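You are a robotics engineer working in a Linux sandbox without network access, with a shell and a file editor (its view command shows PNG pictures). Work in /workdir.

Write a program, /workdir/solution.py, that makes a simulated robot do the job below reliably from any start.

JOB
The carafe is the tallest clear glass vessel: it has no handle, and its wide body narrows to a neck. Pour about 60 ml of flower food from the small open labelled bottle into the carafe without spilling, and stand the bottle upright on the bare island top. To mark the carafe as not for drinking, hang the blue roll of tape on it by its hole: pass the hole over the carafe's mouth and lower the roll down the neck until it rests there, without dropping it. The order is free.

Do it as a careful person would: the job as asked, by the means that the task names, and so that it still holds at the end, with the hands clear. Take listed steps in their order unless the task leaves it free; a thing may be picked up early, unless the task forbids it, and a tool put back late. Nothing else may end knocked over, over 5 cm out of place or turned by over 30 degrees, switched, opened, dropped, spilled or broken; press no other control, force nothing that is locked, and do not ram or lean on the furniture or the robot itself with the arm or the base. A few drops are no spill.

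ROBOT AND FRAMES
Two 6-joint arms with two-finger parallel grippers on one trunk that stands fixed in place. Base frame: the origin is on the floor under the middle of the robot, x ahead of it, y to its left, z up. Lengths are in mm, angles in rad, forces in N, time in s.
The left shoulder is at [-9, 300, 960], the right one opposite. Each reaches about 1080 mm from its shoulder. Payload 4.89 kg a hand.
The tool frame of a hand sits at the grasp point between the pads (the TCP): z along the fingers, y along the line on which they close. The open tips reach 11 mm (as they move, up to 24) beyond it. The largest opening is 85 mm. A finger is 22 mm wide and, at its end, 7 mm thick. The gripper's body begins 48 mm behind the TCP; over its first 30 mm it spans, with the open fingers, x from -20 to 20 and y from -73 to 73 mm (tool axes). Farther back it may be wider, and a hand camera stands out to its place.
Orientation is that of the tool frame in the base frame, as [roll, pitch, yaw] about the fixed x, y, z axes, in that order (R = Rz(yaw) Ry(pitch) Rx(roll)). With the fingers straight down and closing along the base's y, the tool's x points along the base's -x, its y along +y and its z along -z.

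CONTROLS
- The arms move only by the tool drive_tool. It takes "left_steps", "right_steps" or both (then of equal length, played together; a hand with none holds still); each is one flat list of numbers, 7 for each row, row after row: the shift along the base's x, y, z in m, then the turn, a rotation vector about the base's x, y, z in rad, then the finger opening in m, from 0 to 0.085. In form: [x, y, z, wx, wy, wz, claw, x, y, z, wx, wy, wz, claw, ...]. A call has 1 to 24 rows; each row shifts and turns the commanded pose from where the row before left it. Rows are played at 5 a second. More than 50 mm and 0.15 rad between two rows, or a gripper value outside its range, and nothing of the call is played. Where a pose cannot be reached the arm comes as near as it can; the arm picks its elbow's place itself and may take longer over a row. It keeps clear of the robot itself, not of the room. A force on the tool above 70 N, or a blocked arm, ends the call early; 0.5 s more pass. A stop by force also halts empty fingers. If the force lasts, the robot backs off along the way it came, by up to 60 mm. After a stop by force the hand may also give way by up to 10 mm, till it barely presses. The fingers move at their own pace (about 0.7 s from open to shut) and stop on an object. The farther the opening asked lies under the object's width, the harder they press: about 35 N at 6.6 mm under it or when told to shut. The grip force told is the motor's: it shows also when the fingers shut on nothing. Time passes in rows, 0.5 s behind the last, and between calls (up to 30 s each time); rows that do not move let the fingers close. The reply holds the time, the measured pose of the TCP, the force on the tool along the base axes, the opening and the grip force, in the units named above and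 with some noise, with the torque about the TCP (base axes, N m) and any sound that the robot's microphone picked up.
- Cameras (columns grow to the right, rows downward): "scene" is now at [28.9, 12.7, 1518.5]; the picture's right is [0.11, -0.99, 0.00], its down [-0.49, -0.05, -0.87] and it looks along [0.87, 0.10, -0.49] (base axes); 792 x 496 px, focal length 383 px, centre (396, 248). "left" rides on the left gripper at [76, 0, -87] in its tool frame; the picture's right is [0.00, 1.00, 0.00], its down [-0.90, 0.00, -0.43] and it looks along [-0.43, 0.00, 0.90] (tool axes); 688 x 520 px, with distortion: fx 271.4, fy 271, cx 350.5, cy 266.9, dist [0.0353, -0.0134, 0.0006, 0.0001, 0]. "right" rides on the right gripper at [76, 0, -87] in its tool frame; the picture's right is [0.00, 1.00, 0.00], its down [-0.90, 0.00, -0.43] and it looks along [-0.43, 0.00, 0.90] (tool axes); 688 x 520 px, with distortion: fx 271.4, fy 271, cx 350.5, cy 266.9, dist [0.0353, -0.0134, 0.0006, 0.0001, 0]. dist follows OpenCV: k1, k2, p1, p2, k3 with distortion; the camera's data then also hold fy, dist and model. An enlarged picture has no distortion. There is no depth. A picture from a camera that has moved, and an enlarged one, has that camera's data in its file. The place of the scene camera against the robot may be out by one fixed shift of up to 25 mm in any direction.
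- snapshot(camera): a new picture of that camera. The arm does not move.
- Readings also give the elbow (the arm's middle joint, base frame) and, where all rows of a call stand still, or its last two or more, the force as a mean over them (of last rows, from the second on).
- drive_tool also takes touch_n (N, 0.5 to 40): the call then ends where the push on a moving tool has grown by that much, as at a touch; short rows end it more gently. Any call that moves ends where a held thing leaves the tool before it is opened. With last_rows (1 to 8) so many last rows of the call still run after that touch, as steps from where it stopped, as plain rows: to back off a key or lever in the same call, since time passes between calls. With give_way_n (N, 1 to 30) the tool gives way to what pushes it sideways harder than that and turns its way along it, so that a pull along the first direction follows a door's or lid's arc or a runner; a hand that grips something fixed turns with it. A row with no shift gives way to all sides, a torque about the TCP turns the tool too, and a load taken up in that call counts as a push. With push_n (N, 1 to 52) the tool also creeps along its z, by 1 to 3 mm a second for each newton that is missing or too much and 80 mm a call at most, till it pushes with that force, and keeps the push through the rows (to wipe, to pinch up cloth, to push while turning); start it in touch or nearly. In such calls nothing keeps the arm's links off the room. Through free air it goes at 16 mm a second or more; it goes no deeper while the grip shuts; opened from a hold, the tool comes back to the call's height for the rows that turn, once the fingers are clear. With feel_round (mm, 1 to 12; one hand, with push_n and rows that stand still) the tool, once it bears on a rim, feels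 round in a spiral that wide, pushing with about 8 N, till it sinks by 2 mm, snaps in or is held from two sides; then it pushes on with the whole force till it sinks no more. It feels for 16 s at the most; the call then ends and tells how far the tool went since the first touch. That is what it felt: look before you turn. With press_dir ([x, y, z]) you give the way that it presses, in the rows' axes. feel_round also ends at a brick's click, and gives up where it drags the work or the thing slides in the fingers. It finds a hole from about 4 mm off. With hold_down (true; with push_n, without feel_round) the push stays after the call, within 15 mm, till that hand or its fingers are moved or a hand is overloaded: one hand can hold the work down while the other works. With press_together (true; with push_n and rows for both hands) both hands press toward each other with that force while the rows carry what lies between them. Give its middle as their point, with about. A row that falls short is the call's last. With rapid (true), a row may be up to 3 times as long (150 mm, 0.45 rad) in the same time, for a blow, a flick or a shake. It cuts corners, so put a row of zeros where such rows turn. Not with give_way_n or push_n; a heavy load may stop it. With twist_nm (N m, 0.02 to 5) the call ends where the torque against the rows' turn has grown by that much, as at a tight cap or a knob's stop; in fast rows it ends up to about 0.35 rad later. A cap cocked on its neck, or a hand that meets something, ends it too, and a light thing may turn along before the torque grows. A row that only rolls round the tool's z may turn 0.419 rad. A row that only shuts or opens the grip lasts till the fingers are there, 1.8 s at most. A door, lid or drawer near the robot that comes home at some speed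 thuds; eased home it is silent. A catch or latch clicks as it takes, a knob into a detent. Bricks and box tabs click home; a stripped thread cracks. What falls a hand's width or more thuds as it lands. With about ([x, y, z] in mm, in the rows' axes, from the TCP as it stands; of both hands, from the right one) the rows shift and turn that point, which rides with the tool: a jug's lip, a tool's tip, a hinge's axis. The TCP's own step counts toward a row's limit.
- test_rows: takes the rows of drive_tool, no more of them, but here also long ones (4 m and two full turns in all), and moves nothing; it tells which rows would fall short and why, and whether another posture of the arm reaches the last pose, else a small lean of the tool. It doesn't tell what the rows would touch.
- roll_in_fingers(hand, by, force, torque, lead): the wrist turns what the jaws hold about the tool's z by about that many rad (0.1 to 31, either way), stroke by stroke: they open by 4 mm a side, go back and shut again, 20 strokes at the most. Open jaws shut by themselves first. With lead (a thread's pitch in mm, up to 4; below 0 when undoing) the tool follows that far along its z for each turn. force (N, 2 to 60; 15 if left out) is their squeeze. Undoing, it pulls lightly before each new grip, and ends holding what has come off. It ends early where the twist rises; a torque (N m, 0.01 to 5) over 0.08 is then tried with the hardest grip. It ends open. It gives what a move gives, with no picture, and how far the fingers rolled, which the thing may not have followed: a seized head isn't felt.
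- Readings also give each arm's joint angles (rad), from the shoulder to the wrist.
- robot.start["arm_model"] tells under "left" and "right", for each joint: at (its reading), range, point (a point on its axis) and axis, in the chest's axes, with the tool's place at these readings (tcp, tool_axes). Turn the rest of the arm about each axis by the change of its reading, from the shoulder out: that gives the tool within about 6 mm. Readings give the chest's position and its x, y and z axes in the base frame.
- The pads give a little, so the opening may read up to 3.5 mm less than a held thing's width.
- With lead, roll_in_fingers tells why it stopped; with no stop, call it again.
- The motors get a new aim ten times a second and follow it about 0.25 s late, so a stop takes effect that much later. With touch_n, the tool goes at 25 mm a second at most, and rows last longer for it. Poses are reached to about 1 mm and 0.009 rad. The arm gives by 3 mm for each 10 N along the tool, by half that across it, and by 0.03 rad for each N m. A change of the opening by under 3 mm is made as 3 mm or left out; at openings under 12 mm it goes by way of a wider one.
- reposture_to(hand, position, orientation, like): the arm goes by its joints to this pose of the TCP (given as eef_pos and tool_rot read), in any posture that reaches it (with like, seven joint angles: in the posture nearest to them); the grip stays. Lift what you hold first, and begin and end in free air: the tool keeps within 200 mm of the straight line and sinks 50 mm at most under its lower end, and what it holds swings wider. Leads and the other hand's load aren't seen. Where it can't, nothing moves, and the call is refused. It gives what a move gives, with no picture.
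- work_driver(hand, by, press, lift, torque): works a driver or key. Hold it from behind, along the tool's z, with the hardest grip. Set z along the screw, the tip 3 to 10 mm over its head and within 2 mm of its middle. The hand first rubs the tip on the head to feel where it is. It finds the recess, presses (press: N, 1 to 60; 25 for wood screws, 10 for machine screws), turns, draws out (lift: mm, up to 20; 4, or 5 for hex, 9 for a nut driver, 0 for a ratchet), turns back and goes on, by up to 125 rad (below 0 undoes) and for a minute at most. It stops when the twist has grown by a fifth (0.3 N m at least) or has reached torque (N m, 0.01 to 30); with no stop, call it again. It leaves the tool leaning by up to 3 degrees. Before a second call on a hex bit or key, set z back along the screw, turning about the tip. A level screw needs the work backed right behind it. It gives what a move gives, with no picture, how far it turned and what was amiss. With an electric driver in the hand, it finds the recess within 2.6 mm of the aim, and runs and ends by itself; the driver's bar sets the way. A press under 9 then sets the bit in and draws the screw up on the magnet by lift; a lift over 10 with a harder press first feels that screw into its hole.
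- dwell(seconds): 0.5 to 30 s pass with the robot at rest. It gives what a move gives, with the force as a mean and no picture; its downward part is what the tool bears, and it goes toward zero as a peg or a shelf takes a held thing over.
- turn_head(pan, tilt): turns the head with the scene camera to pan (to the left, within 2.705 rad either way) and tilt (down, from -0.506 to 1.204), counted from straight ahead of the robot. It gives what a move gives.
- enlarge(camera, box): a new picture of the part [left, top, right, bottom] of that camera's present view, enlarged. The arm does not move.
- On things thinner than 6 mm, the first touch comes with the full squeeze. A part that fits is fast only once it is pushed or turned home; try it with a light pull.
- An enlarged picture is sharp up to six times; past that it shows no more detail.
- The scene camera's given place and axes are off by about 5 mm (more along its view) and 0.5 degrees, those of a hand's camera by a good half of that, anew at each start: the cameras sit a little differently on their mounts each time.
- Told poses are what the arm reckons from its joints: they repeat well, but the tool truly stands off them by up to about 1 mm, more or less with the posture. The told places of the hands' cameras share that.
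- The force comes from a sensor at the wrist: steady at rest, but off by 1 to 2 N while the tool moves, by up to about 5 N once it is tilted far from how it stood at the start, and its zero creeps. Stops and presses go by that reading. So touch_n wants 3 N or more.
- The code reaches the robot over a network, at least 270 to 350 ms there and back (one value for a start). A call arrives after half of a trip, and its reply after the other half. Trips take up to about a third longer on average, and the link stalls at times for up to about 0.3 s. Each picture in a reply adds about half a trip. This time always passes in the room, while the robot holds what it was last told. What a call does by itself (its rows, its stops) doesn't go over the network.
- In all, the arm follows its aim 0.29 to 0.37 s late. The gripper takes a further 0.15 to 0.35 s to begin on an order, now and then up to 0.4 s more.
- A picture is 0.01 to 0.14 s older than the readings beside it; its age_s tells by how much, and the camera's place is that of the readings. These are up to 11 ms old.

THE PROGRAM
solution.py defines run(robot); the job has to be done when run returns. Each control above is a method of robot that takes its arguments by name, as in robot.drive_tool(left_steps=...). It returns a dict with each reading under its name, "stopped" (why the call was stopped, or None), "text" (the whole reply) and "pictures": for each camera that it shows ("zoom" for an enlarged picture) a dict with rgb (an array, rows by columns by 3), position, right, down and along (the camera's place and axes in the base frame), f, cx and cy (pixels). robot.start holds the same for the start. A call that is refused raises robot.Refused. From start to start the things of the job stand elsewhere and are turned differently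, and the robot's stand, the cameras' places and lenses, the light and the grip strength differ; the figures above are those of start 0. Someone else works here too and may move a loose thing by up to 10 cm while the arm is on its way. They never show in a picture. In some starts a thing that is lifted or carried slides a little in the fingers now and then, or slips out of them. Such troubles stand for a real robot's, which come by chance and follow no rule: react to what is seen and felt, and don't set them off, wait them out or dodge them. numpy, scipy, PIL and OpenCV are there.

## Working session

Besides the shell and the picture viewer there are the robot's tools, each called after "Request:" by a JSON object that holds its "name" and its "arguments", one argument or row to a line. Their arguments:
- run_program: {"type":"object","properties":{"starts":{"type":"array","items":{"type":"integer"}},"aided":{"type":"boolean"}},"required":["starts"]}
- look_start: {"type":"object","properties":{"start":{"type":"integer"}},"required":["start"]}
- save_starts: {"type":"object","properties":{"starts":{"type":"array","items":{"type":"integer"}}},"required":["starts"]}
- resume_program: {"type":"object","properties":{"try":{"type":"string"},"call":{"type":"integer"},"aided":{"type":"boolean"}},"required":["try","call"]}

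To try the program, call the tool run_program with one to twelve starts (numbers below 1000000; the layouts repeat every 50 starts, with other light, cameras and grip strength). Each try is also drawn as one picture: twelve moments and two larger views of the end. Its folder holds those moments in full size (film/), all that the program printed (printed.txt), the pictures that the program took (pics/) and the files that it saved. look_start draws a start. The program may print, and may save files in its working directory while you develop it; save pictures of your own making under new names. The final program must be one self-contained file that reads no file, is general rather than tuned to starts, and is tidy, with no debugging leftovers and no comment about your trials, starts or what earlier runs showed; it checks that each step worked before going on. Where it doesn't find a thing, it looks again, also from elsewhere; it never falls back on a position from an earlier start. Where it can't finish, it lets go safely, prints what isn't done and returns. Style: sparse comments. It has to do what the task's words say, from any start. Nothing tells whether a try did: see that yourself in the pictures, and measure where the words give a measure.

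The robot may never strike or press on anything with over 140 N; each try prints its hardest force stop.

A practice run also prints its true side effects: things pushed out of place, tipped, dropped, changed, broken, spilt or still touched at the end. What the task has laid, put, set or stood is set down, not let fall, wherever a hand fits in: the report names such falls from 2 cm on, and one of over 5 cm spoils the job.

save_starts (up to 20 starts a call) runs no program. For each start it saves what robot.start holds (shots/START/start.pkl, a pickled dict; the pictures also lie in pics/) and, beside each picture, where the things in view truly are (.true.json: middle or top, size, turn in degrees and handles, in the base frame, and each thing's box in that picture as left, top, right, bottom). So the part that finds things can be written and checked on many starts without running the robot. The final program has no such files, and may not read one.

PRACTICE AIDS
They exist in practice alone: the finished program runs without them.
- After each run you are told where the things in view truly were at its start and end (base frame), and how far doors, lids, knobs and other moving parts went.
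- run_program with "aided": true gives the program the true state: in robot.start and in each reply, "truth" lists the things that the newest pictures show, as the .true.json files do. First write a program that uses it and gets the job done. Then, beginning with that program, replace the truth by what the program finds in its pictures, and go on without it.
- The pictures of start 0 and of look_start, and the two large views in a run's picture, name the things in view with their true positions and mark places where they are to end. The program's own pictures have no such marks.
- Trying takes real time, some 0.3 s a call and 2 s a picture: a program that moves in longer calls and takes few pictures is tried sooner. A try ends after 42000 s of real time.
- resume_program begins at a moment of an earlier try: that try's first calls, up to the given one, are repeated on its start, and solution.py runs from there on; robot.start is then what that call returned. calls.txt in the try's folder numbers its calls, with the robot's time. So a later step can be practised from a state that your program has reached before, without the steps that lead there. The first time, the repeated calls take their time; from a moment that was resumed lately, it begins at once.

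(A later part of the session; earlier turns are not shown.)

```bash
cd /workdir && ls && wc -l src/*.py dev/*.py && cat src/10_head.py src/20_see.py
```

```text
__pycache__
build.sh
dev
mont.py
pics
runs
shots
solution.py
src
start0
v
   66 src/10_head.py
  285 src/20_see.py
   39 src/25_gauge.py
  253 src/30_arm.py
  238 src/40_work.py
  229 src/50_roll.py
  193 src/60_pour.py
   28 src/70_run.py
   77 dev/base.py
    5 dev/dry.py
   29 dev/e1.py
   49 dev/e2.py
   30 dev/e3.py
   32 dev/e4.py
   23 dev/e5.py
   34 dev/harness.py
   10 dev/lay.py
   25 dev/ld.py
   37 dev/m1.py
   18 dev/m2.py
   17 dev/m3.py
   10 dev/pm.py
   19 dev/r2.py
    7 dev/r3.py
   17 dev/r4.py
   16 dev/rect.py
   14 dev/t1.py
   15 dev/t2.py
    7 dev/t3.py
   15 dev/t4.py
   15 dev/t5.py
   25 dev/t6.py
    1 dev/tapeonly.py
 1878 total
"""Hang the roll of tape on the carafe's neck and pour 60 ml of flower food into it.

Lengths are in mm, angles in rad, everything in the base frame unless said otherwise.
"""
import itertools

import cv2
import numpy as np
from scipy import ndimage
from scipy.sparse.csgraph import dijkstra
from scipy.spatial.transform import Rotation, Slerp

X, Y, UP = np.eye(3)
deg = np.radians

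WORKTOP = 900.0
REACH = (450.0, 1030.0, -560.0, 560.0)

# Shapes: radii, and heights over each thing's own foot.
ROLL_R, CORE_R, HOLE_R, ROLL_H = 56.0, 40.5, 38.0, 25.0
CARAFE = ((0, 49), (115, 49), (185, 28), (203, 28), (250, 37))
CARAFE_H, RIM_R, FLOOR_Z, SEAT_Z, ML_PER_MM = 250.0, 35.8, 6.0, 151.0, 6.7
BOTTLE = ((0, 28), (104, 28), (129, 13), (148, 13))
BOTTLE_R, BORE_R, BOTTLE_H, LIP_R, RING_R, RING_Z = 28.3, 27.0, 148.0, 13.0, 14.5, 131.0
LABEL_Z, BAND_Z, LABEL_TOP = 22.3, 71.5, 84.0


def unit(v):
    return v / np.linalg.norm(v, axis=-1, keepdims=True)


def turn(vector):
    return Rotation.from_rotvec(vector).as_matrix()


def turn_between(a, b):
    return Rotation.from_matrix(b @ a.T).as_rotvec()


def level(heading):
    heading = np.asarray(heading, float)
    return np.stack([np.cos(heading), np.sin(heading), np.zeros_like(heading)], -1)


def bearing(v):
    return float(np.arctan2(v[1], v[0]))


def apart(a, b):
    return float(np.hypot(a[0] - b[0], a[1] - b[1]))


def at_height(p, z):
    return np.array([p[0], p[1], z])


def tipping(axis):
    """The least turn that takes the vertical to this axis."""
    normal = np.cross(UP, axis)
    return turn(normal * np.arctan2(np.linalg.norm(normal), axis[2]) / max(np.linalg.norm(normal), 1e-12))


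def lean(axis):
    return float(np.arccos(np.clip(axis[2], -1, 1)))


# ---------------------------------------------------------------- seeing

class Lens:
    """A camera's place and projection. The mount takes its given place to the base frame."""

    def __init__(self, picture, mount=np.eye(4)):
        self.eye = mount[:3, :3] @ picture["position"] + mount[:3, 3]
        self.axes = np.array([picture["right"], picture["down"], picture["along"]]) @ mount[:3, :3].T
        self.focal = np.array([picture["f"], picture.get("fy", picture["f"])], float)
        self.centre = np.array([picture["cx"], picture["cy"]], float) - 0.5
        self.dist = np.array(picture.get("dist", np.zeros(5)), float)
        self.size = np.array(picture["rgb"].shape[1::-1])

    def project(self, points):
        local = (points - self.eye) @ self.axes.T
        xy = local[..., :2] / np.maximum(local[..., 2:], 1.0)
        if self.dist.any():
            k1, k2, p1, p2, _ = self.dist
            x, y = xy[..., 0], xy[..., 1]
            r2 = np.minimum(x * x + y * y, 3.0)
            gain = 1 + k1 * r2 + k2 * r2 * r2
            xy = np.stack([x * gain + 2 * p1 * x * y + p2 * (r2 + 2 * x * x),
                           y * gain + 2 * p2 * x * y + p1 * (r2 + 2 * y * y)], -1)
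        return xy * self.focal + self.centre

    def scale(self, points):
        return self.focal[0] / np.maximum((points - self.eye) @ self.axes[2], 1.0)

    def inside(self, uv):
        return ((uv >= 0) & (uv <= self.size - 1)).all(-1)

    def box(self, points):
        uv = self.project(np.asarray(points, float))
        low, high = np.clip(uv.min(0), 0, self.size - 24), np.clip(uv.max(0), 24, self.size)
        return [int(v) for v in (*low, *np.maximum(high, low + 24))]


class View(Lens):
    """One picture with a few colour maps."""

    def __init__(self, picture):
        super().__init__(picture)
        self.rgb = cv2.GaussianBlur(picture["rgb"].astype(np.float32) / 255, (0, 0), 0.7)
        r, g, b = cv2.split(self.rgb)
        grey = (r + g + b) / 3
        usual = max(float(np.percentile(grey, 65)), 0.15)
        self.maps = {
            "rgb": self.rgb,
            "grey": grey / usual,
            "log": np.log(grey + 0.1 * usual),
            "blue": (b - (r + g) / 2) / usual,
            "green": (g - (r + b) / 2) / usual,
            "blueness": (b - np.maximum(r, g)) / (b + 0.05),
            "greenness": (g - np.maximum(r, b)) / (g + 0.05),
        }

    def read(self, name, uv):
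        image = self.maps[name]
        grid = np.clip(uv, -9, 9999).astype(np.float32).reshape(-1, uv.shape[-2], 2)
        values = cv2.remap(image, grid, None, cv2.INTER_LINEAR, borderMode=cv2.BORDER_REPLICATE)
        return values.reshape(uv.shape[:-1] + image.shape[2:])


def around(foot, radius, low, high):
    """Points on an upright cylinder, to frame a picture with."""
    ring = foot + radius * level(np.linspace(0, 2 * np.pi, 16))
    return np.vstack([ring + low * UP, ring + high * UP])


def plane(region, z, step):
    x, y = np.meshgrid(np.arange(region[0], region[1], step), np.arange(region[2], region[3], step), indexing="ij")
    return np.stack([x, y, np.full_like(x, z)], -1)


def near(p, radius):
    return p[0] - radius, p[0] + radius, p[1] - radius, p[1] + radius


def peaks(score, grid, spacing, count):
    best = (score == ndimage.maximum_filter(score, spacing)) & (score > 0)
    order = np.argsort(-score[best])[:count]
    return list(zip(score[best][order], grid[best][order]))


# An outline is a list of (points, tangents, way to the higher side, map, kind of edge) in the thing's own frame.

def arc(radius, z, angles, radial, upward, name, kind="step"):
    out = level(angles)
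    return radius * out + z * UP, level(angles + np.pi / 2), radial * out + upward * UP, name, kind


def flanks(eye, low, high, count, name, kind="step", sign=1):
    (z0, r0), (z1, r1) = low, high
    slope = (r1 - r0) / (z1 - z0)
    cosine = (r0 + slope * (eye[2] - z0)) / max(np.hypot(eye[0], eye[1]), 1e-6)
    if abs(cosine) > 0.85:
        return []
    share = (np.arange(count)[:, None] + 0.5) / count
    lines = []
    for side in (-1, 1):
        out = level(bearing(eye) + side * np.arccos(cosine))
        a, b = r0 * out + z0 * UP, r1 * out + z1 * UP
        lines.append((a + share * (b - a), np.tile(unit(b - a), (count, 1)), np.tile(-sign * out, (count, 1)), name, kind))
    return lines


def roll_outline(eye):
    angles = np.linspace(0, 2 * np.pi, 72, endpoint=False)
    facing = level(angles) @ eye > ROLL_R
    lines = flanks(eye, (2, ROLL_R), (ROLL_H - 2, ROLL_R), 6, "blue")
    for z, face_seen, inward in ((ROLL_H, eye[2] > ROLL_H, -1), (0, eye[2] < 0, 1)):
        lines.append(arc(ROLL_R, z, angles[facing != face_seen], -1, inward, "blue"))
        if inward * (z - eye[2]) > 0.3 * np.linalg.norm(eye):
            lines.append(arc(CORE_R, z, angles, 1, 0, "blue"))
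    return lines


def label_outline(eye):
    half = 0.8 * np.arccos(min(BOTTLE_R / np.hypot(eye[0], eye[1]), 1))
    front = bearing(eye) + np.linspace(-half, half, 18)
    return [arc(BOTTLE_R, LABEL_Z, front, 0, 1, "grey"), arc(BOTTLE_R, BAND_Z, front, 0, -1, "grey"),
            *flanks(eye, (LABEL_Z + 3, BOTTLE_R), (BAND_Z - 3, BOTTLE_R), 10, "grey", "either"),
            *flanks(eye, (BAND_Z + 1, BOTTLE_R), (LABEL_TOP - 1, BOTTLE_R), 4, "green"),
            *flanks(eye, (6, BOTTLE_R - 0.7), (LABEL_Z - 2, BOTTLE_R - 0.7), 4, "grey", sign=-1)]


def bottle_outline(eye):
    angles = np.linspace(0, 2 * np.pi, 20, endpoint=False)
    return label_outline(eye) + [arc(RING_R, RING_Z, angles, 1, 0, "green", "light line")]


def rim_outline(eye):
    return [arc(RIM_R, CARAFE_H, np.linspace(0, 2 * np.pi, 90, endpoint=False), 1, 0, "grey", "dark line")]


def carafe_outline(eye):
    lines = rim_outline(eye)
    for (z0, r0), (z1, r1) in zip(CARAFE, CARAFE[1:]):
        lines += flanks(eye, (z0 + 4, r0 - 1), (z1 - 4, r1 - 1), (z1 - z0) // 10, "grey", "line")
    return lines


def edge_strength(view, name, kind, uv, normal, scale):
    gap = np.maximum(1.2 if kind in ("step", "either") else 1.8, scale * (0.4 if "line" not in kind else 2.0))
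    shift = normal[:, None] * gap[:, None, None]
    high, low = view.read(name, uv + shift), view.read(name, uv - shift)
    if kind in ("step", "either"):
        return high - low if kind == "step" else abs(high - low)
    middle = sum(view.read(name, uv + k * shift) for k in (-0.35, 0, 0.35)) / 3
    ridge = middle - (high + low) / 2
    ridge -= np.sign(ridge) * np.minimum(abs(ridge), abs(high - low) / 4)
    return {"light line": ridge, "dark line": -ridge, "line": 2 * abs(ridge)}[kind]


def match_edges(view, outline, foot, frame, reach):
    """Each outline point with the nearest fitting edge of the picture across it."""
    found = []
    for points, tangents, higher, name, kind in outline((view.eye - foot) @ frame):
        if not len(points):
            continue
        world = foot + points @ frame.T
        uv, scale = view.project(world), view.scale(world)
        along = unit(view.project(world + 0.1 * tangents @ frame.T) - uv + 1e-9)
        normal = along[:, ::-1] * [1, -1]
        normal *= np.where(((view.project(world + 0.1 * higher @ frame.T) - uv) * normal).sum(1) < 0, -1, 1)[:, None]
        span = np.maximum(reach * scale, 2.5)
        steps = np.linspace(-1, 1, 2 * int(min(span.max(), 30)) + 11)
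        offsets = span[:, None] * steps
        strength = edge_strength(view, name, kind, uv[:, None] + offsets[..., None] * normal[:, None], normal, scale)
        best = 1 + np.argmax((strength * (1 - 0.4 * steps ** 2))[:, 1:-1], 1)
        rows = np.arange(len(best))
        a, b, c = (strength[rows, best + k] for k in (-1, 0, 1))
        fine = np.clip((a - c) / np.minimum(2 * (a - 2 * b + c), -1e-6), -1, 1)
        target = uv + normal * (offsets[rows, best] + fine * span * (steps[1] - steps[0]))[:, None]
        weight = np.clip(b / 0.06 - 0.4, 0, 1) * (b >= np.maximum(a, c) - 0.01) * view.inside(uv)
        found.append((points, normal, target, scale, weight))
    return [np.concatenate(part) for part in zip(*found)]


def fit(view, outline, foot, axis=UP, shifts=(X, Y), tilts=(), reach=8.0):
    """Fit a body of revolution to the picture. Gives its foot, its axis and the share of its outline that is seen."""
    foot, frame = np.array(foot, float), tipping(axis)
    moves = [(np.asarray(s), np.zeros(3)) for s in shifts] + [(np.zeros(3), np.asarray(t) / 60) for t in tilts]
    for width in reach * np.array([1, 0.7, 0.45, 0.25, 0.15]):
        points, normal, target, scale, weight = match_edges(view, outline, foot, frame, max(width, 1.2))

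        def misses(p, f):
            return ((view.project(p + points @ f.T) - target) * normal).sum(1) / scale

        for sharpness in (1, 0.6, 0.4, 0.3):
            miss = misses(foot, frame)
            slopes = np.column_stack([(misses(foot + 0.1 * s, turn(0.1 * t) @ frame) - miss) / 0.1 for s, t in moves])
            trust = weight / (1 + (miss / np.maximum(width * sharpness, 0.5 / scale)) ** 2) ** 2
            step = np.linalg.solve(slopes.T * trust @ slopes + 0.02 * np.eye(len(moves)), -slopes.T * trust @ miss)
            for amount, (s, t) in zip(np.clip(step, -2 * reach, 2 * reach), moves):
                foot, frame = foot + amount * s, turn(amount * t) @ frame
    close = abs(misses(foot, frame)) < np.maximum(0.7, 1.0 / scale)
    return foot, frame[:, 2], float((weight * close).mean())


def facing_points(view, grid, radius, heights, angles):
    toward = np.arctan2(view.eye[1] - grid[..., 1], view.eye[0] - grid[..., 0])
    out = level(toward[..., None] + np.asarray(angles))
    return np.concatenate([grid[..., None, :] + radius * out + z * UP for z in heights], -2)


def mean_at(view, name, points, low=-9.0, high=9.0):
    uv = view.project(points)
    values = view.read(name, uv.reshape(len(uv), -1, 2)).reshape(uv.shape[:-1])
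    return np.clip(values, low, high).mean(-1), view.inside(uv).mean(-1)


def set_at(view, foot, z, mark, doubt=0.0):
    """Slide a fitted thing along the line of sight to its mark, toward the height that its foot is known to have."""
    ray = unit(foot + mark * UP - view.eye)
    return at_height(foot + ray * (z - foot[2]) * ray[2] / (ray[2] ** 2 + doubt), z)


def best_fit(view, outline, guesses, least, reach=8.0):
    """The guess that fits best. Its range is left free, as the camera's height is not known exactly."""
    fits = [fit(view, outline, guess, shifts=(X, Y, UP), reach=reach) for guess in guesses]
    foot, _, seen = max(fits, key=lambda f: f[2] * (abs(f[0][2] - guesses[0][2]) < 45), default=(None, None, 0))
    if seen < least:
        return None
    return set_at(view, foot, guesses[0][2], outline(view.eye - foot)[0][0][:, 2].mean(), 0.4)


def find_roll(view, region, z):
    grid = plane(region, z, 4.0)
    angles = np.linspace(-np.pi, np.pi, 16, endpoint=False)
    face, _ = mean_at(view, "blueness", facing_points(view, grid, 48, [ROLL_H], angles), 0.1, 0.3)
    side, _ = mean_at(view, "blueness", facing_points(view, grid, ROLL_R, [ROLL_H / 2], [-0.8, 0, 0.8]), 0.1, 0.3)
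    guesses = [p for _, p in peaks(face + 0.3 * side - 0.2, grid, 15, 2)]
    return best_fit(view, roll_outline, guesses, 0.45, reach=10)


def find_bottle(view, region, z):
    grid = plane(region, z, 4.0)
    angles = [-0.9, -0.45, 0, 0.45, 0.9]
    white, seen = mean_at(view, "log", facing_points(view, grid, BOTTLE_R, [27, 37, 52, 68], angles))
    dark, _ = mean_at(view, "log", facing_points(view, grid, BOTTLE_R, [13], angles))
    band = facing_points(view, grid, BOTTLE_R, [79], angles)
    green, _ = mean_at(view, "greenness", band, 0, 0.3)
    score = np.clip(white - dark, 0, 2) * np.clip(white - mean_at(view, "log", band)[0], 0, 1.5) * green * (seen > 0.9)
    return best_fit(view, bottle_outline, [p for s, p in peaks(score, grid, 11, 4) if s > 0.03], 0.55)


def find_carafe(view, region, z):
    pad = 40
    grid = plane(np.add(region, (-pad, pad, -pad, pad)), z + CARAFE_H, 1.0)
    uv = view.project(grid)
    flat = view.read("log", uv)
    sigma = max(1.3, 0.9 / float(view.scale(grid.mean((0, 1)))))
    xx, xy, yy = (ndimage.gaussian_filter(flat, sigma, order=o) * view.inside(uv) * sigma ** 2
                  for o in ((2, 0), (1, 1), (0, 2)))
    rows, cols = flat.shape[0] - 2 * pad, flat.shape[1] - 2 * pad
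    score = np.zeros((rows, cols), np.float32)
    for c, s, _ in level(np.linspace(0, 2 * np.pi, 60, endpoint=False)):
        i, j = pad + round(RIM_R * c), pad + round(RIM_R * s)
        part = np.s_[i:i + rows, j:j + cols]
        across = c * c * xx[part] + 2 * c * s * xy[part] + s * s * yy[part]
        along = xx[part] + yy[part] - across
        score += np.clip((across - abs(along)) / 0.03, -0.3, 1) / 60
    guesses = [p - CARAFE_H * UP for s, p in peaks(score, grid[pad:-pad, pad:-pad], 21, 5) if s > 0.3]
    return best_fit(view, carafe_outline, guesses, 0.5, reach=3)


def find_edge(view, inside, half=150.0):
    """The island's front edge, as the first long straight step met on the way from a point on the top to the robot."""
    x, y = np.arange(REACH[0] - 60, inside[0], 1.0), np.arange(-half, half, 4.0)
    blur = max(1.0, 0.8 / float(view.scale(inside)))
    slopes, steps = np.linspace(-0.12, 0.12, 25), []
    for slope in slopes:
        grid = np.stack(np.broadcast_arrays(x[:, None] + slope * y, inside[1] + y, inside[2]), -1)
        uv = view.project(grid)
        change = ndimage.gaussian_filter1d(np.log(view.read("rgb", uv) + 0.05), blur, axis=0, order=1) * blur
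        steps.append(np.linalg.norm(np.median(change * view.inside(uv)[..., None], axis=1), axis=1))
    best = int(np.argmax(np.max(steps, axis=1)))
    step = steps[best]
    found = np.flatnonzero((step == ndimage.maximum_filter1d(step, 9)) & (step > max(0.04, 0.15 * step.max())))
    if not len(found):
        return None
    return np.array([x[found[-1]], inside[1], inside[2]]), unit(np.array([1, -slopes[best], 0]))
```

```bash
cd /workdir && cat src/25_gauge.py src/30_arm.py
```

```text
def wall_colours(view, foot, radius, heights, half):
    """The picture unrolled over a vessel's near wall (or its far wall, for a radius below zero), a row for each height."""
    out = level(bearing(view.eye - foot) + np.linspace(-half, half, 60))
    return view.read("rgb", view.project(foot + radius * out + heights[:, None, None] * UP))


def bottle_fill(view, foot):
    """Millilitres in the bottle, from where the dark liquid meets the inside of the label. None if that is not seen."""
    ray = foot + LABEL_TOP * UP - view.eye
    lowest = LABEL_TOP + 1.55 * BORE_R * ray[2] / np.hypot(ray[0], ray[1])
    heights = np.arange(max(lowest, 10), LABEL_TOP - 1, 0.25)
    colours = wall_colours(view, foot, -BORE_R, heights, 0.75)
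    pale = np.median(colours[..., 1] - 0.7 * colours[..., 0], axis=1)
    if len(pale) < 40:
        return None
    dark, light = np.percentile(pale, 8), np.median(pale[-24:])
    wet = np.argmax(np.cumsum(np.clip((dark + 0.4 * (light - dark) - pale) / (light - dark + 1e-6), -0.2, 0.2)))
    if light - dark < 0.04 or wet < 6:
        return None
    return float(np.pi * BORE_R ** 2 * (heights[wet] - 2) / 1000)


def carafe_fill(empty, view, foot):
    """Millilitres in the carafe, from the dark band that has come up at its bottom, seen edge on.

    Also gives how much of the band's width is dark: less than about 30 ml lie in puddles.
    """
    step = 0.1
    heights = np.arange(-4, 42, step)
    before, after = (wall_colours(v, foot, CARAFE[0][1] - 1.5, heights, 0.8)[..., 1] for v in (empty, view))
    after = after * np.median(before[-90:] / np.maximum(after[-90:], 0.01))
    dark = ndimage.uniform_filter1d(after, 15, axis=0)[40:200].min(0)
    lit = np.maximum(before - dark, 0.02)
    passed = (np.clip((after - dark) / lit, 0, 1.2) * lit).sum(1) / lit.sum(1)
    gain = np.r_[0, np.cumsum(0.5 - passed)]
    high, low = np.unravel_index(np.argmax(np.tril(gain[:, None] - gain[:180])), (len(gain), 180))
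    return (high - low) * step * ML_PER_MM, heights[low], passed


# ---------------------------------------------------------------- arms and room

UPPER, FORE, LINK, HAND = 425.0, 392.2, 99.8, 242.1
SHOULDER_OUT, ELBOW_OUT, WRIST_OUT = 138.0, 7.0, 134.0
CAMERA = np.array([76.0, 0.0, -87.0])
LINKS, BODY, FINGERS, LOAD = range(4)
PROFILES = {"carafe": CARAFE, "bottle": BOTTLE, "roll": ((0, ROLL_R), (ROLL_H, ROLL_R))}
CARAFE_WITH_ROLL = ((0, 49), (115, 49), (135, ROLL_R), (192, ROLL_R), (215, 37), (250, 37))
BALLS = {
    "bottle": [(0, 0, z, r) for z, r in ((18, 31), (45, 31), (72, 31), (98, 30), (134, 17))],
    "roll": [(x, y, ROLL_H / 2, 16) for x, y, _ in 44 * level(np.arange(12) * np.pi / 6)],
}


def pose(position, axes=np.eye(3)):
    result = np.eye(4)
    result[:3, :3], result[:3, 3] = axes, position
    return result


def moved(a, by):
    return pose(a[:3, 3] + by, a[:3, :3])


def tool(heading, pitch, roll=0.0):
    """Tool axes with the fingers pitched below level. With no roll the camera is on the under side."""
    z = level(heading) * np.cos(pitch) - UP * np.sin(pitch)
    y = level(heading + np.pi / 2)
    return np.column_stack([np.cross(y, z), y, z]) @ turn([0, 0, roll])


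def tip_reach(opening):
    return np.sqrt(57.0 ** 2 - (opening / 2 - 6.3) ** 2) - 33.0


def spaced(path, step, swing, ramp=1):
    """Poses along a polyline of poses, at most step and swing apart, speeding up and slowing down over ramp of them."""
    path = np.asarray(path)
    turns = Rotation.from_matrix(path[:, :3, :3])
    lengths = np.maximum(np.linalg.norm(np.diff(path[:, :3, 3], axis=0), axis=1) / step,
                         (turns[1:] * turns[:-1].inv()).magnitude() / swing)
    marks = np.r_[0, np.cumsum(lengths + 1e-6)]
    rank = np.arange(int(marks[-1]) + ramp) + 1
    speeds = np.minimum(np.minimum(rank, rank[::-1]), ramp)
    at = np.minimum(np.r_[0, np.cumsum(speeds)] / speeds.sum() * marks[-1], marks[-1])
    poses = np.tile(np.eye(4), (len(at), 1, 1))
    poses[:, :3, :3] = Slerp(marks, turns)(at).as_matrix()
    poses[:, :3, 3] = np.column_stack([np.interp(at, marks, c) for c in path[:, :3, 3].T])
    return poses


class Arm:
    """Kinematics and last readings of one arm. Its flip says on which side of the wrist's singularity it is."""

    def __init__(self, side, start):
        model = start["arm_model"][side]
        self.side, self.sign = side, 1 if side == "right" else -1
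        self.base = np.add(start["chest position"], model["point"][0])
        self.low, self.high = np.delete(model["range"], 2, 0).T
        self.claw, self.load, self.grip, self.bias = 85.0, None, np.eye(4), np.eye(4)
        self.update(start)
        self.aim = self.pose

    def update(self, reply):
        if self.side + "_eef_pos" in reply:
            axes = Rotation.from_euler("xyz", reply[self.side + "_tool_rot"]).as_matrix()
            self.pose = pose(reply[self.side + "_eef_pos"], axes)
            self.joints = np.delete(reply[self.side + "_joint angles"], 2)
            self.flip = 1 if self.joints[4] > 0 else -1
            self.width = reply[self.side + "_grip_width"]
            self.force = np.array(reply[self.side + "_contact_force"])

    def carrying(self, foot, heading):
        """The tool pose that puts the load upright at this place, with the fingers pointing that way."""
        axes = tipping(self.grip[:3, 2] @ self.pose[:3, :3].T).T @ self.pose[:3, :3]
        axes = turn([0, 0, heading - bearing(axes[:, 2] if axes[2, 2] > -0.9 else -axes[:, 0])]) @ axes
        return pose(foot - axes @ self.grip[:3, 3], axes)

    def home(self, flip):
        y = -400 * self.sign
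        return pose([380, y, 1400], tool(0, deg(90))) if flip > 0 else pose([520, y, 1380], tool(0, 0, np.pi))

    def inverse(self, poses, flip=None):
        poses, flip, s = np.reshape(poses, (-1, 4, 4)), flip or self.flip, self.sign
        x, z = poses[:, :3, 0], poses[:, :3, 2]
        w = poses[:, :3, 3] - HAND * z - self.base
        with np.errstate(invalid="ignore"):
            swivel = np.arctan2(w[:, 1], w[:, 0]) - np.arcsin(s * WRIST_OUT / np.hypot(w[:, 0], w[:, 1]))
            out, across = level(swivel), level(swivel + np.pi / 2)
            bend = flip * np.arccos(np.clip(s * (across * z).sum(1), -1, 1))
            link = flip * unit(np.cross(z, across) + 1e-12)
            droop = np.arctan2(-link[:, 2], (link * out).sum(1))
            r, h = (w * out).sum(1) - LINK * np.cos(droop), w[:, 2] + LINK * np.sin(droop)
            elbow = np.arccos((r * r + h * h - UPPER ** 2 - FORE ** 2) / (2 * UPPER * FORE))
        shoulder = np.arctan2(r, h) - np.arctan2(FORE * np.sin(elbow), UPPER + FORE * np.cos(elbow))
        first = (self.low[3] + self.high[3]) / 2 - np.pi
        wrist = (shoulder + elbow - droop - first) % (2 * np.pi) + first
        spin = s * np.arctan2((np.cross(x, link) * z).sum(1), -(link * x).sum(1))
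        return np.column_stack([s * swivel, shoulder, elbow, wrist, bend, spin])

    def forward(self, joints):
        """Tool poses, and balls (centre, radius) along the links."""
        swivel, shoulder, elbow, wrist, bend, spin = np.reshape(joints, (-1, 6)).T[..., None]
        out = level(self.sign * swivel[:, 0])
        across = self.sign * np.cross(UP, out)
        upper = UPPER * (out * np.sin(shoulder) + UP * np.cos(shoulder))
        fore = FORE * (out * np.sin(shoulder + elbow) + UP * np.cos(shoulder + elbow))
        droop = shoulder + elbow - wrist
        link = out * np.cos(droop) - UP * np.sin(droop)
        z = across * np.cos(bend) - (UP * np.cos(droop) + out * np.sin(droop)) * np.sin(bend)
        x = -link * np.cos(spin) - np.cross(z, link) * np.sin(self.sign * spin)
        knuckle = self.base + upper + fore + WRIST_OUT * across
        poses = np.tile(np.eye(4), (len(z), 1, 1))
        poses[:, :3] = np.stack([x, np.cross(z, x), z, knuckle + LINK * link + HAND * z], -1)
        balls = [(self.base + SHOULDER_OUT * across + k * upper, 72) for k in np.linspace(0, 1, 5)]
        balls += [(self.base + ELBOW_OUT * across + upper + k * fore, 62 if k == 0 else 52) for k in np.linspace(0, 1, 6)]
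        balls += [(knuckle - k * across, 50) for k in (160, 65)] + [(knuckle + k * link, 48) for k in (-22, 45)]
        return poses, balls

    def balls(self, joints):
        """Centres, radii and parts of balls that cover the arm, the hand and its load."""
        poses, links = self.forward(joints)
        half = (self.width if self.load else self.claw) / 2
        body = [(0, 0, z, 46) for z in (-262, -215, -170, -125)] + [(0, 0, -85, 38), (82, 0, -100, 25), (55, 0, -118, 24)]
        body += [(0, side * (34 + half / 2.5), -66, 21) for side in (-1, 1)]
        fingers = [(0, side * (half + y), tip_reach(2 * half) + z, r)
                   for side in (-1, 1) for y, z, r in ((3, -9, 11), (7, -32, 14), (12, -56, 18))]
        load = [(*(self.grip @ (x, y, z, 1))[:3], r) for x, y, z, r in BALLS.get(self.load, ())]
        hand = np.array(body + fingers + load)
        centres = poses[:, None, :3, 3] + hand[:, :3] @ poses[:, :3, :3].transpose(0, 2, 1)
        parts = np.repeat([LINKS, BODY, FINGERS, LOAD], [len(links), len(body), len(fingers), len(load)])
        return (np.concatenate([np.stack([c for c, _ in links], 1), centres], 1),
                np.r_[[r for _, r in links], hand[:, 3]], parts)

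    def slack(self, joints):
        """How far the joints are from their limits and from singular postures, as a length."""
        spare = np.minimum(joints - self.low, self.high - joints).min(1)
        return 250 * np.minimum(spare, np.minimum(abs(np.sin(joints[:, 4])), joints[:, 2]) - 0.2)


class Room:
    """What is known of the island and the things on it, and the planning of moves among them."""

    def __init__(self, arms):
        self.arms = arms
        self.top, self.edge, self.inward = WORKTOP, REACH[0] * X, X
        self.things, self.doubt, self.lost, self.edge_sure = {}, {}, set(), False
        self.shapes = dict(PROFILES)

    def depth(self, points):
        return (points - self.edge) @ self.inward

    def other(self, arm):
        return self.arms[1 - self.arms.index(arm)]

    def gap_to(self, name, points):
        if name not in self.things:
            return self.gap_to_block(points, 0, self.shapes[name][-1][0])
        heights, radii = np.transpose(self.shapes[name])
        local = points - self.things[name]
        aside = np.hypot(local[..., 0], local[..., 1]) - np.interp(local[..., 2], heights, radii)
        over = np.maximum(local[..., 2] - heights[-1], -local[..., 2])
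        return np.hypot(np.maximum(0.95 * aside - self.doubt[name], 0), np.maximum(over, 0))

    def gap_to_block(self, points, front, height):
        return np.hypot(np.maximum(front - self.depth(points), 0), np.maximum(points[..., 2] - self.top - height, 0))

    def standing(self):
        return [name for name in self.shapes if name not in self.lost and all(arm.load != name for arm in self.arms)]

    def gaps(self, arm, joints, touching=(), other=None):
        """The least free space for each posture. What is named in touching may be met by the hand and its load."""
        valid = np.isfinite(joints).all(1)
        joints = np.where(valid[:, None], joints, arm.joints)
        centres, radii, parts = arm.balls(joints)
        beside = self.other(arm)
        others, other_radii, _ = beside.balls(beside.joints if other is None else other)
        spans = np.linalg.norm(centres[:, :, None] - others, axis=-1) - other_radii
        own = np.linalg.norm(centres[:, :, None] - centres[:, None, :10], axis=-1) - radii[:10]
        tests = [
            (self.gap_to_block(centres, 0, 0) + 8, parts < (FINGERS if "island" in touching else 4)),
            (self.gap_to_block(centres, -20, -70), parts >= LINKS),
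            (self.gap_to_block(centres, 100, 60), parts == LINKS),
            (self.gap_to_block(centres, 350, 180), parts <= BODY),
            (spans.min(2) - 10, parts >= LINKS),
            (own.min(2) + 15, parts > LINKS),
            (centres[..., 0] - 110, parts > LINKS),
        ]
        tests += [(self.gap_to(name, centres), parts < (BODY if name in touching else 4)) for name in self.standing()]
        least = np.min([(gap - radii)[:, which].min(1) for gap, which in tests], 0)
        return np.where(valid, np.minimum(least, arm.slack(joints)), -999.0)

    def gap_along(self, arm, path, touching=(), flip=None, other=None):
        joints = arm.inverse(spaced(path, 30, 0.2) if len(path) > 1 else path, flip)
        if not np.isfinite(joints).all() or (abs(np.diff(joints, axis=0)) > 1.0).any():
            return -999.0
        return float(self.gaps(arm, joints, touching, other).min())

    def hidden(self, eye, target, name, arm=None):
        """How nearly something stands in a line of sight."""
        line = target + np.linspace(0, 1, 30)[:, None] * (eye - target)
        gaps = [self.gap_to(n, line).min() for n in self.standing() if n != name and n in self.things]
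        for beside in self.arms:
            if beside is not arm:
                centres, radii, parts = beside.balls(beside.joints)
                gaps.append((np.linalg.norm(line[:, None] - centres[0], axis=-1) - radii)[:, parts < LOAD].min())
        return max(0.0, 45 - min(gaps, default=45))

    def leg(self, arm, a, b, floor):
        """A straight piece of a route and its cost. A load keeps its lean; an empty hand goes by its joints."""
        if arm.load:
            path = spaced([a, b], 20, 0.1)
            joints = arm.inverse(path)
        else:
            ends = arm.inverse([a, b])
            joints = np.linspace(*ends, int((abs(ends[1] - ends[0]) * [40, 40, 30, 15, 15, 6]).max()) + 2)
            path = arm.forward(joints)[0]
        gaps, steps = self.gaps(arm, joints), abs(np.diff(joints, axis=0)).max(1)
        if gaps.min() < floor or steps.max() > 0.6:
            return path, np.inf, gaps.min()
        return path, 0.1 + steps @ (1 + (45 / np.maximum(gaps[1:], 8)) ** 3), gaps.min()

    def route(self, arm, goal):
        """A path of poses through free air, or None."""
        ends = self.gaps(arm, arm.inverse([arm.pose, goal]))
        if ends.min() < -100:
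            return None
        floor = min(12, ends.min() - 3)
        path, cost, least = self.leg(arm, arm.pose, goal, floor)
        if np.isfinite(cost) and least > min(45, ends.min() - 3):
            return path
        high = self.top + CARAFE_H + 130
        nodes = [arm.pose, goal]
        vias = [] if arm.load else [arm.home(arm.flip)]
        for end in nodes:
            rise, back = max(high - end[2, 3], 60) * UP, -110 * self.inward
            shifts = (70 * UP, rise, back, back + rise, back + 100 * UP, -90 * end[:3, 2], 100 * Y + 70 * UP, -100 * Y + 70 * UP)
            vias += [moved(end, by) for by in shifts]
        nodes += [via for via, gap in zip(vias, self.gaps(arm, arm.inverse(vias))) if gap > 15]
        costs, paths = np.zeros((len(nodes), len(nodes))), {}
        for i, j in itertools.combinations(range(len(nodes)), 2):
            paths[i, j], costs[i, j], _ = self.leg(arm, nodes[i], nodes[j], floor)
            paths[j, i] = paths[i, j][::-1]
        total, after = dijkstra(costs, directed=False, indices=1, return_predecessors=True)
        if not np.isfinite(total[0]):
            return None
        node, pieces = 0, []
        while node != 1:
            pieces.append(paths[node, after[node]])
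            node = after[node]
        return np.concatenate(pieces)
```

```bash
cd /workdir && cat src/40_work.py
```

```text
# ---------------------------------------------------------------- moving and looking

FINDERS = {"carafe": find_carafe, "bottle": find_bottle, "roll": find_roll}
BEST_VIEW = {"carafe": (380, (48, 40, 58, 30)), "bottle": (280, (45, 50, 40, 32)), "roll": (320, (55, 65, 45, 75, 35))}

IN_HAND = {"bottle": (label_outline, BOTTLE_R, LABEL_TOP), "roll": (roll_outline, ROLL_R, ROLL_H)}


class Trouble(Exception):
    """A step did not work."""


def best_of(options, score, least, what):
    options = list(options)
    scores = [score(option) for option in options]
    if not options or max(scores) < least:
        raise Trouble("there is no room to " + what)
    return options[int(np.argmax(scores))]


def middle_of(name, foot):
    return foot + PROFILES[name][-1][0] * (0.65 if name == "carafe" else 0.5) * UP


class Worker(Room):
    def __init__(self, robot):
        self.robot = robot
        self.left, self.right = Arm("left", robot.start), Arm("right", robot.start)
        self.first_poses = {"left": self.left.pose, "right": self.right.pose}
        super().__init__([self.left, self.right])

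    def call(self, name, **arguments):
        try:
            reply = getattr(self.robot, name)(**arguments)
        except self.robot.Refused as refusal:
            raise Trouble(f"{name} was refused: {refusal}") from refusal
        for arm in self.arms:
            arm.update(reply)
        return reply

    def drive(self, arm, rows, **options):
        """True if a touch that was asked for ended the call."""
        steps = [float(value) for row in rows for value in (*row, arm.claw / 1000)]
        stopped = self.call("drive_tool", **{arm.side + "_steps": steps}, **options)["stopped"]
        if stopped:
            arm.aim = arm.pose
            if "touch_n" not in options or "as much as was asked" not in stopped:
                raise Trouble(stopped)
        return bool(stopped)

    def play(self, arm, poses, **options):
        """Drive through the poses, one a row. Half of the last miss is made up for, so that none builds up."""
        for part in np.array_split(poses, (len(poses) + 23) // 24):
            spin = turn_between(arm.aim[:3, :3], arm.pose[:3, :3])
            start = pose((arm.aim[:3, 3] + arm.pose[:3, 3]) / 2, turn(spin / 2) @ arm.aim[:3, :3])
            rows = [(*(b[:3, 3] - a[:3, 3]) / 1000, *turn_between(a[:3, :3], b[:3, :3])) for a, b in zip([start, *part], part)]
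            arm.aim = part[-1]
            if self.drive(arm, rows, **options):
                return True
            if np.linalg.norm(arm.pose[:3, 3] - arm.aim[:3, 3]) > 8:
                arm.aim = arm.pose
                raise Trouble(f"the {arm.side} hand did not get where it was sent")
        return False

    def move(self, arm, *path, step=25.0, swing=0.1, ramp=2, **options):
        return self.play(arm, spaced([arm.aim, *path], step, swing, ramp)[1:], **options)

    def set_claw(self, arm, opening):
        if opening != arm.claw:
            arm.claw = opening
            self.drive(arm, np.zeros((2, 6)))

    def travel(self, arm, goal):
        if np.allclose(goal, arm.pose, atol=0.02):
            return
        path = self.route(arm, goal)
        if path is None:
            raise Trouble(f"there is no free way for the {arm.side} hand")
        if arm.load:
            self.move(arm, *path, step=28, swing=0.09, ramp=4)
        else:
            self.move(arm, *path, step=42, swing=0.13)

    def let_go(self, arm):
        """Open a little and draw the fingers out along their own line, if there is room behind."""
        arm.load = None
        self.set_claw(arm, max(arm.claw, min(arm.width + 9, 85.0), 20.0))
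        back = moved(arm.aim, -60 * arm.aim[:3, 2])
        if self.gap_along(arm, [arm.pose, back], (*self.shapes, "island")) > 0:
            self.move(arm, back, step=10)

    def park(self, arm):
        self.travel(arm, arm.home(arm.flip))

    def posture(self, arm, flip):
        """Take the wrist through its singularity, high up and clear of everything."""
        if arm.flip != flip:
            joints = arm.inverse(arm.home(-1), -1)[0]
            before, after = (np.r_[joints[:4], 0.45 * sign, 0.6] for sign in (-flip, flip))
            self.travel(arm, arm.forward(before)[0][0])
            goal = arm.forward(after)[0][0]
            self.call("reposture_to", hand=arm.side, position=goal[:3, 3].tolist(), like=np.insert(after, 2, 0).tolist(),
                      orientation=Rotation.from_matrix(goal[:3, :3]).as_euler("xyz").tolist())
            arm.aim = arm.pose
        if arm.flip != flip:
            raise Trouble(f"the {arm.side} arm did not change its posture")

    def lens(self, arm):
        if arm is None:
            return Lens(self.call("snapshot", camera="scene")["pictures"]["scene"])
        return Lens(self.robot.start["pictures"][arm.side], arm.pose @ np.linalg.inv(self.first_poses[arm.side]))

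    def zoom(self, arm, points):
        """A picture of these points by that arm's camera, or by the head's if there is no arm."""
        box = self.lens(arm).box(points)
        return View(self.call("enlarge", camera=arm.side if arm else "scene", box=box)["pictures"]["zoom"])

    def viewpoint(self, arm, target, name, distances, elevations, tried=(), other=None, leads=(10,)):
        """A pose for the hand's camera to see the target from, unlike those tried. Choices are listed best first.

        Elevations are in degrees, and so are leads, the angles by which the line of sight is nearer to the fingers.
        """
        poses, costs = [], []
        for (i, distance), (j, elevation), k in itertools.product(enumerate(distances), enumerate(elevations), range(-6, 7)):
            heading, pitch = bearing(target - arm.base) + 0.25 * k, deg(elevation)
            sight = tool(heading, pitch)[:, 2]
            eye = target - distance * sight
            cost = 2 * self.hidden(eye, target, name, arm) + 8 * i + 16 * j
            cost += sum(80 * max(0.0, 1 - np.linalg.norm(sight - unit(target - old)) / 0.7) for old in tried)
            for roll, lead in itertools.product(deg([0, 180, 90, -90]), deg(leads)):
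                axes = tool(heading, pitch, roll) @ turn([0, lead, 0])
                poses.append(pose(eye - axes @ CAMERA, axes))
                costs.append(cost + 10 * lead)
        joints = arm.inverse(poses)
        gaps = np.concatenate([self.gaps(arm, part, other=other) for part in np.array_split(joints, 8)])
        costs += 5 * np.nan_to_num(abs(joints - arm.joints)).sum(1) + 2 * np.maximum(55 - gaps, 0) + 1e4 * (gaps < 15)
        if costs.min() > 1e4:
            raise Trouble(f"the {arm.side} camera cannot be brought to see the {name}")
        return poses[int(np.argmin(costs))]

    def note(self, name, foot, doubt):
        self.things[name], self.doubt[name] = foot, doubt
        self.lost.discard(name)

    def survey(self):
        """A first look from the head, good to a few centimetres."""
        for arm in self.arms:
            self.park(arm)
        self.call("turn_head", pan=0.0, tilt=0.62)
        corners = [(x, y, self.top + z) for x in (REACH[0] + 60, REACH[1]) for y in REACH[2:] for z in (0, CARAFE_H)]
        view = self.zoom(None, corners)
        for name in self.standing():
            foot = FINDERS[name](view, REACH, self.top)
            if foot is not None:
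                self.note(name, foot, 35.0)
        if self.things and not self.edge_sure:
            self.edge, self.inward = find_edge(view, max(self.things.values(), key=lambda p: p[0]), 300) or (self.edge, X)

    def spot(self, arm, name, ranges=(30, 150)):
        """Look for a thing from where the camera is. Gives how far it is from where it was thought to be, or None."""
        old = self.things.get(name)
        for radius in ranges if old is not None else ():
            radius += self.doubt[name]
            view = self.zoom(arm, around(old, radius + PROFILES[name][0][1], 0, PROFILES[name][-1][0] + 5))
            foot = FINDERS[name](view, near(old, radius), self.top)
            if foot is not None:
                self.note(name, foot, 4.0)
                return apart(foot, old)
        return None

    def confirm(self, arm, name, within):
        """A last look before closing in."""
        shift = self.spot(arm, name, (14,))
        if shift is None:
            self.doubt[name] = 60.0
        if shift is None or shift > within:
            raise Trouble(f"the {name} is not where it was")

    def locate(self, arm, name):
        """Find a thing from close by; if it is not there, from other sides and over the whole worktop."""
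        tried = []
        for attempt in range(6):
            eyes = self.other(arm) if attempt % 3 == 2 and not self.other(arm).load else arm
            distance, elevations = BEST_VIEW[name]
            target = middle_of(name, self.things.get(name, self.edge + 180 * self.inward))
            self.travel(eyes, self.viewpoint(eyes, target, name, distance + 100 * (attempt > 0) + np.array([0, 70]), elevations, tried))
            if self.spot(eyes, name) is not None:
                return
            view = View(self.call("snapshot", camera=eyes.side)["pictures"][eyes.side])
            foot = FINDERS[name](view, REACH, self.top)
            if foot is not None:
                self.note(name, foot, 15.0)
                if self.spot(eyes, name) is not None:
                    return
            tried.append(view.eye)
            self.things.pop(name, None)
        self.lost.add(name)
        raise Trouble(f"the {name} is nowhere to be seen")

    def load_as_seen(self, arm):
        """The load's pose in the tool, as the hand's own camera sees it."""
        held, (outline, radius, height) = arm.pose @ arm.grip, IN_HAND[arm.load]
        view = self.zoom(arm, around(0 * UP, radius + 14, -10, height + 10) @ held[:3, :3].T + held[:3, 3])
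        fits = (fit(view, outline, held[:3, 3], held[:3, 2], (X, Y, UP), held[:3, :2].T, reach) for reach in (6, 14))
        foot, axis, seen = max(fits, key=lambda f: f[2])
        print("   in hand", arm.load, round(seen, 2), (foot - arm.pose[:3, 3]) @ arm.pose[:3, :3], np.degrees(axis @ arm.pose[:3, :3]), arm.width)
        if seen < 0.45:
            raise Trouble(f"the {arm.load} is not seen in the hand")
        return np.linalg.inv(arm.pose) @ pose(foot, held[:3, :3] @ tipping(axis @ held[:3, :3]))

    def hold(self, arm, name, grip):
        """Book a fresh grip. How its picture differs from it is the camera's error."""
        arm.load, arm.grip = name, grip
        arm.bias = grip @ np.linalg.inv(self.load_as_seen(arm))

    def check_load(self, arm):
        """Look how the load sits now. Gives how far it has slid since the last look."""
        if arm.width < 8:
            name, arm.load = arm.load, None
            self.things.pop(name, None)
            raise Trouble(f"the {name} slipped out of the hand")
        old, arm.grip = arm.grip, arm.bias @ self.load_as_seen(arm)
        return float(np.linalg.norm(arm.grip[:3, 3] - old[:3, 3]) + 56 * np.linalg.norm(arm.grip[:3, 2] - old[:3, 2]))

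    def locate_edge(self, arm, y):
        """The front edge near y, seen from straight above."""
        for shift in (0, 70, -70):
            guess = at_height(self.edge, self.top) + (y + shift - self.edge[1]) * np.cross(UP, self.inward)
            self.travel(arm, self.viewpoint(arm, guess, "edge", (300, 380), (90,)))
            view = self.zoom(arm, around(guess, 130, 0, 0))
            found = find_edge(view, guess + 70 * self.inward, 110)
            if found and abs(self.depth(found[0])) < 60:
                self.edge, self.inward = found
                self.edge_sure = True
                return
        raise Trouble("the island's front edge is not to be seen")
```

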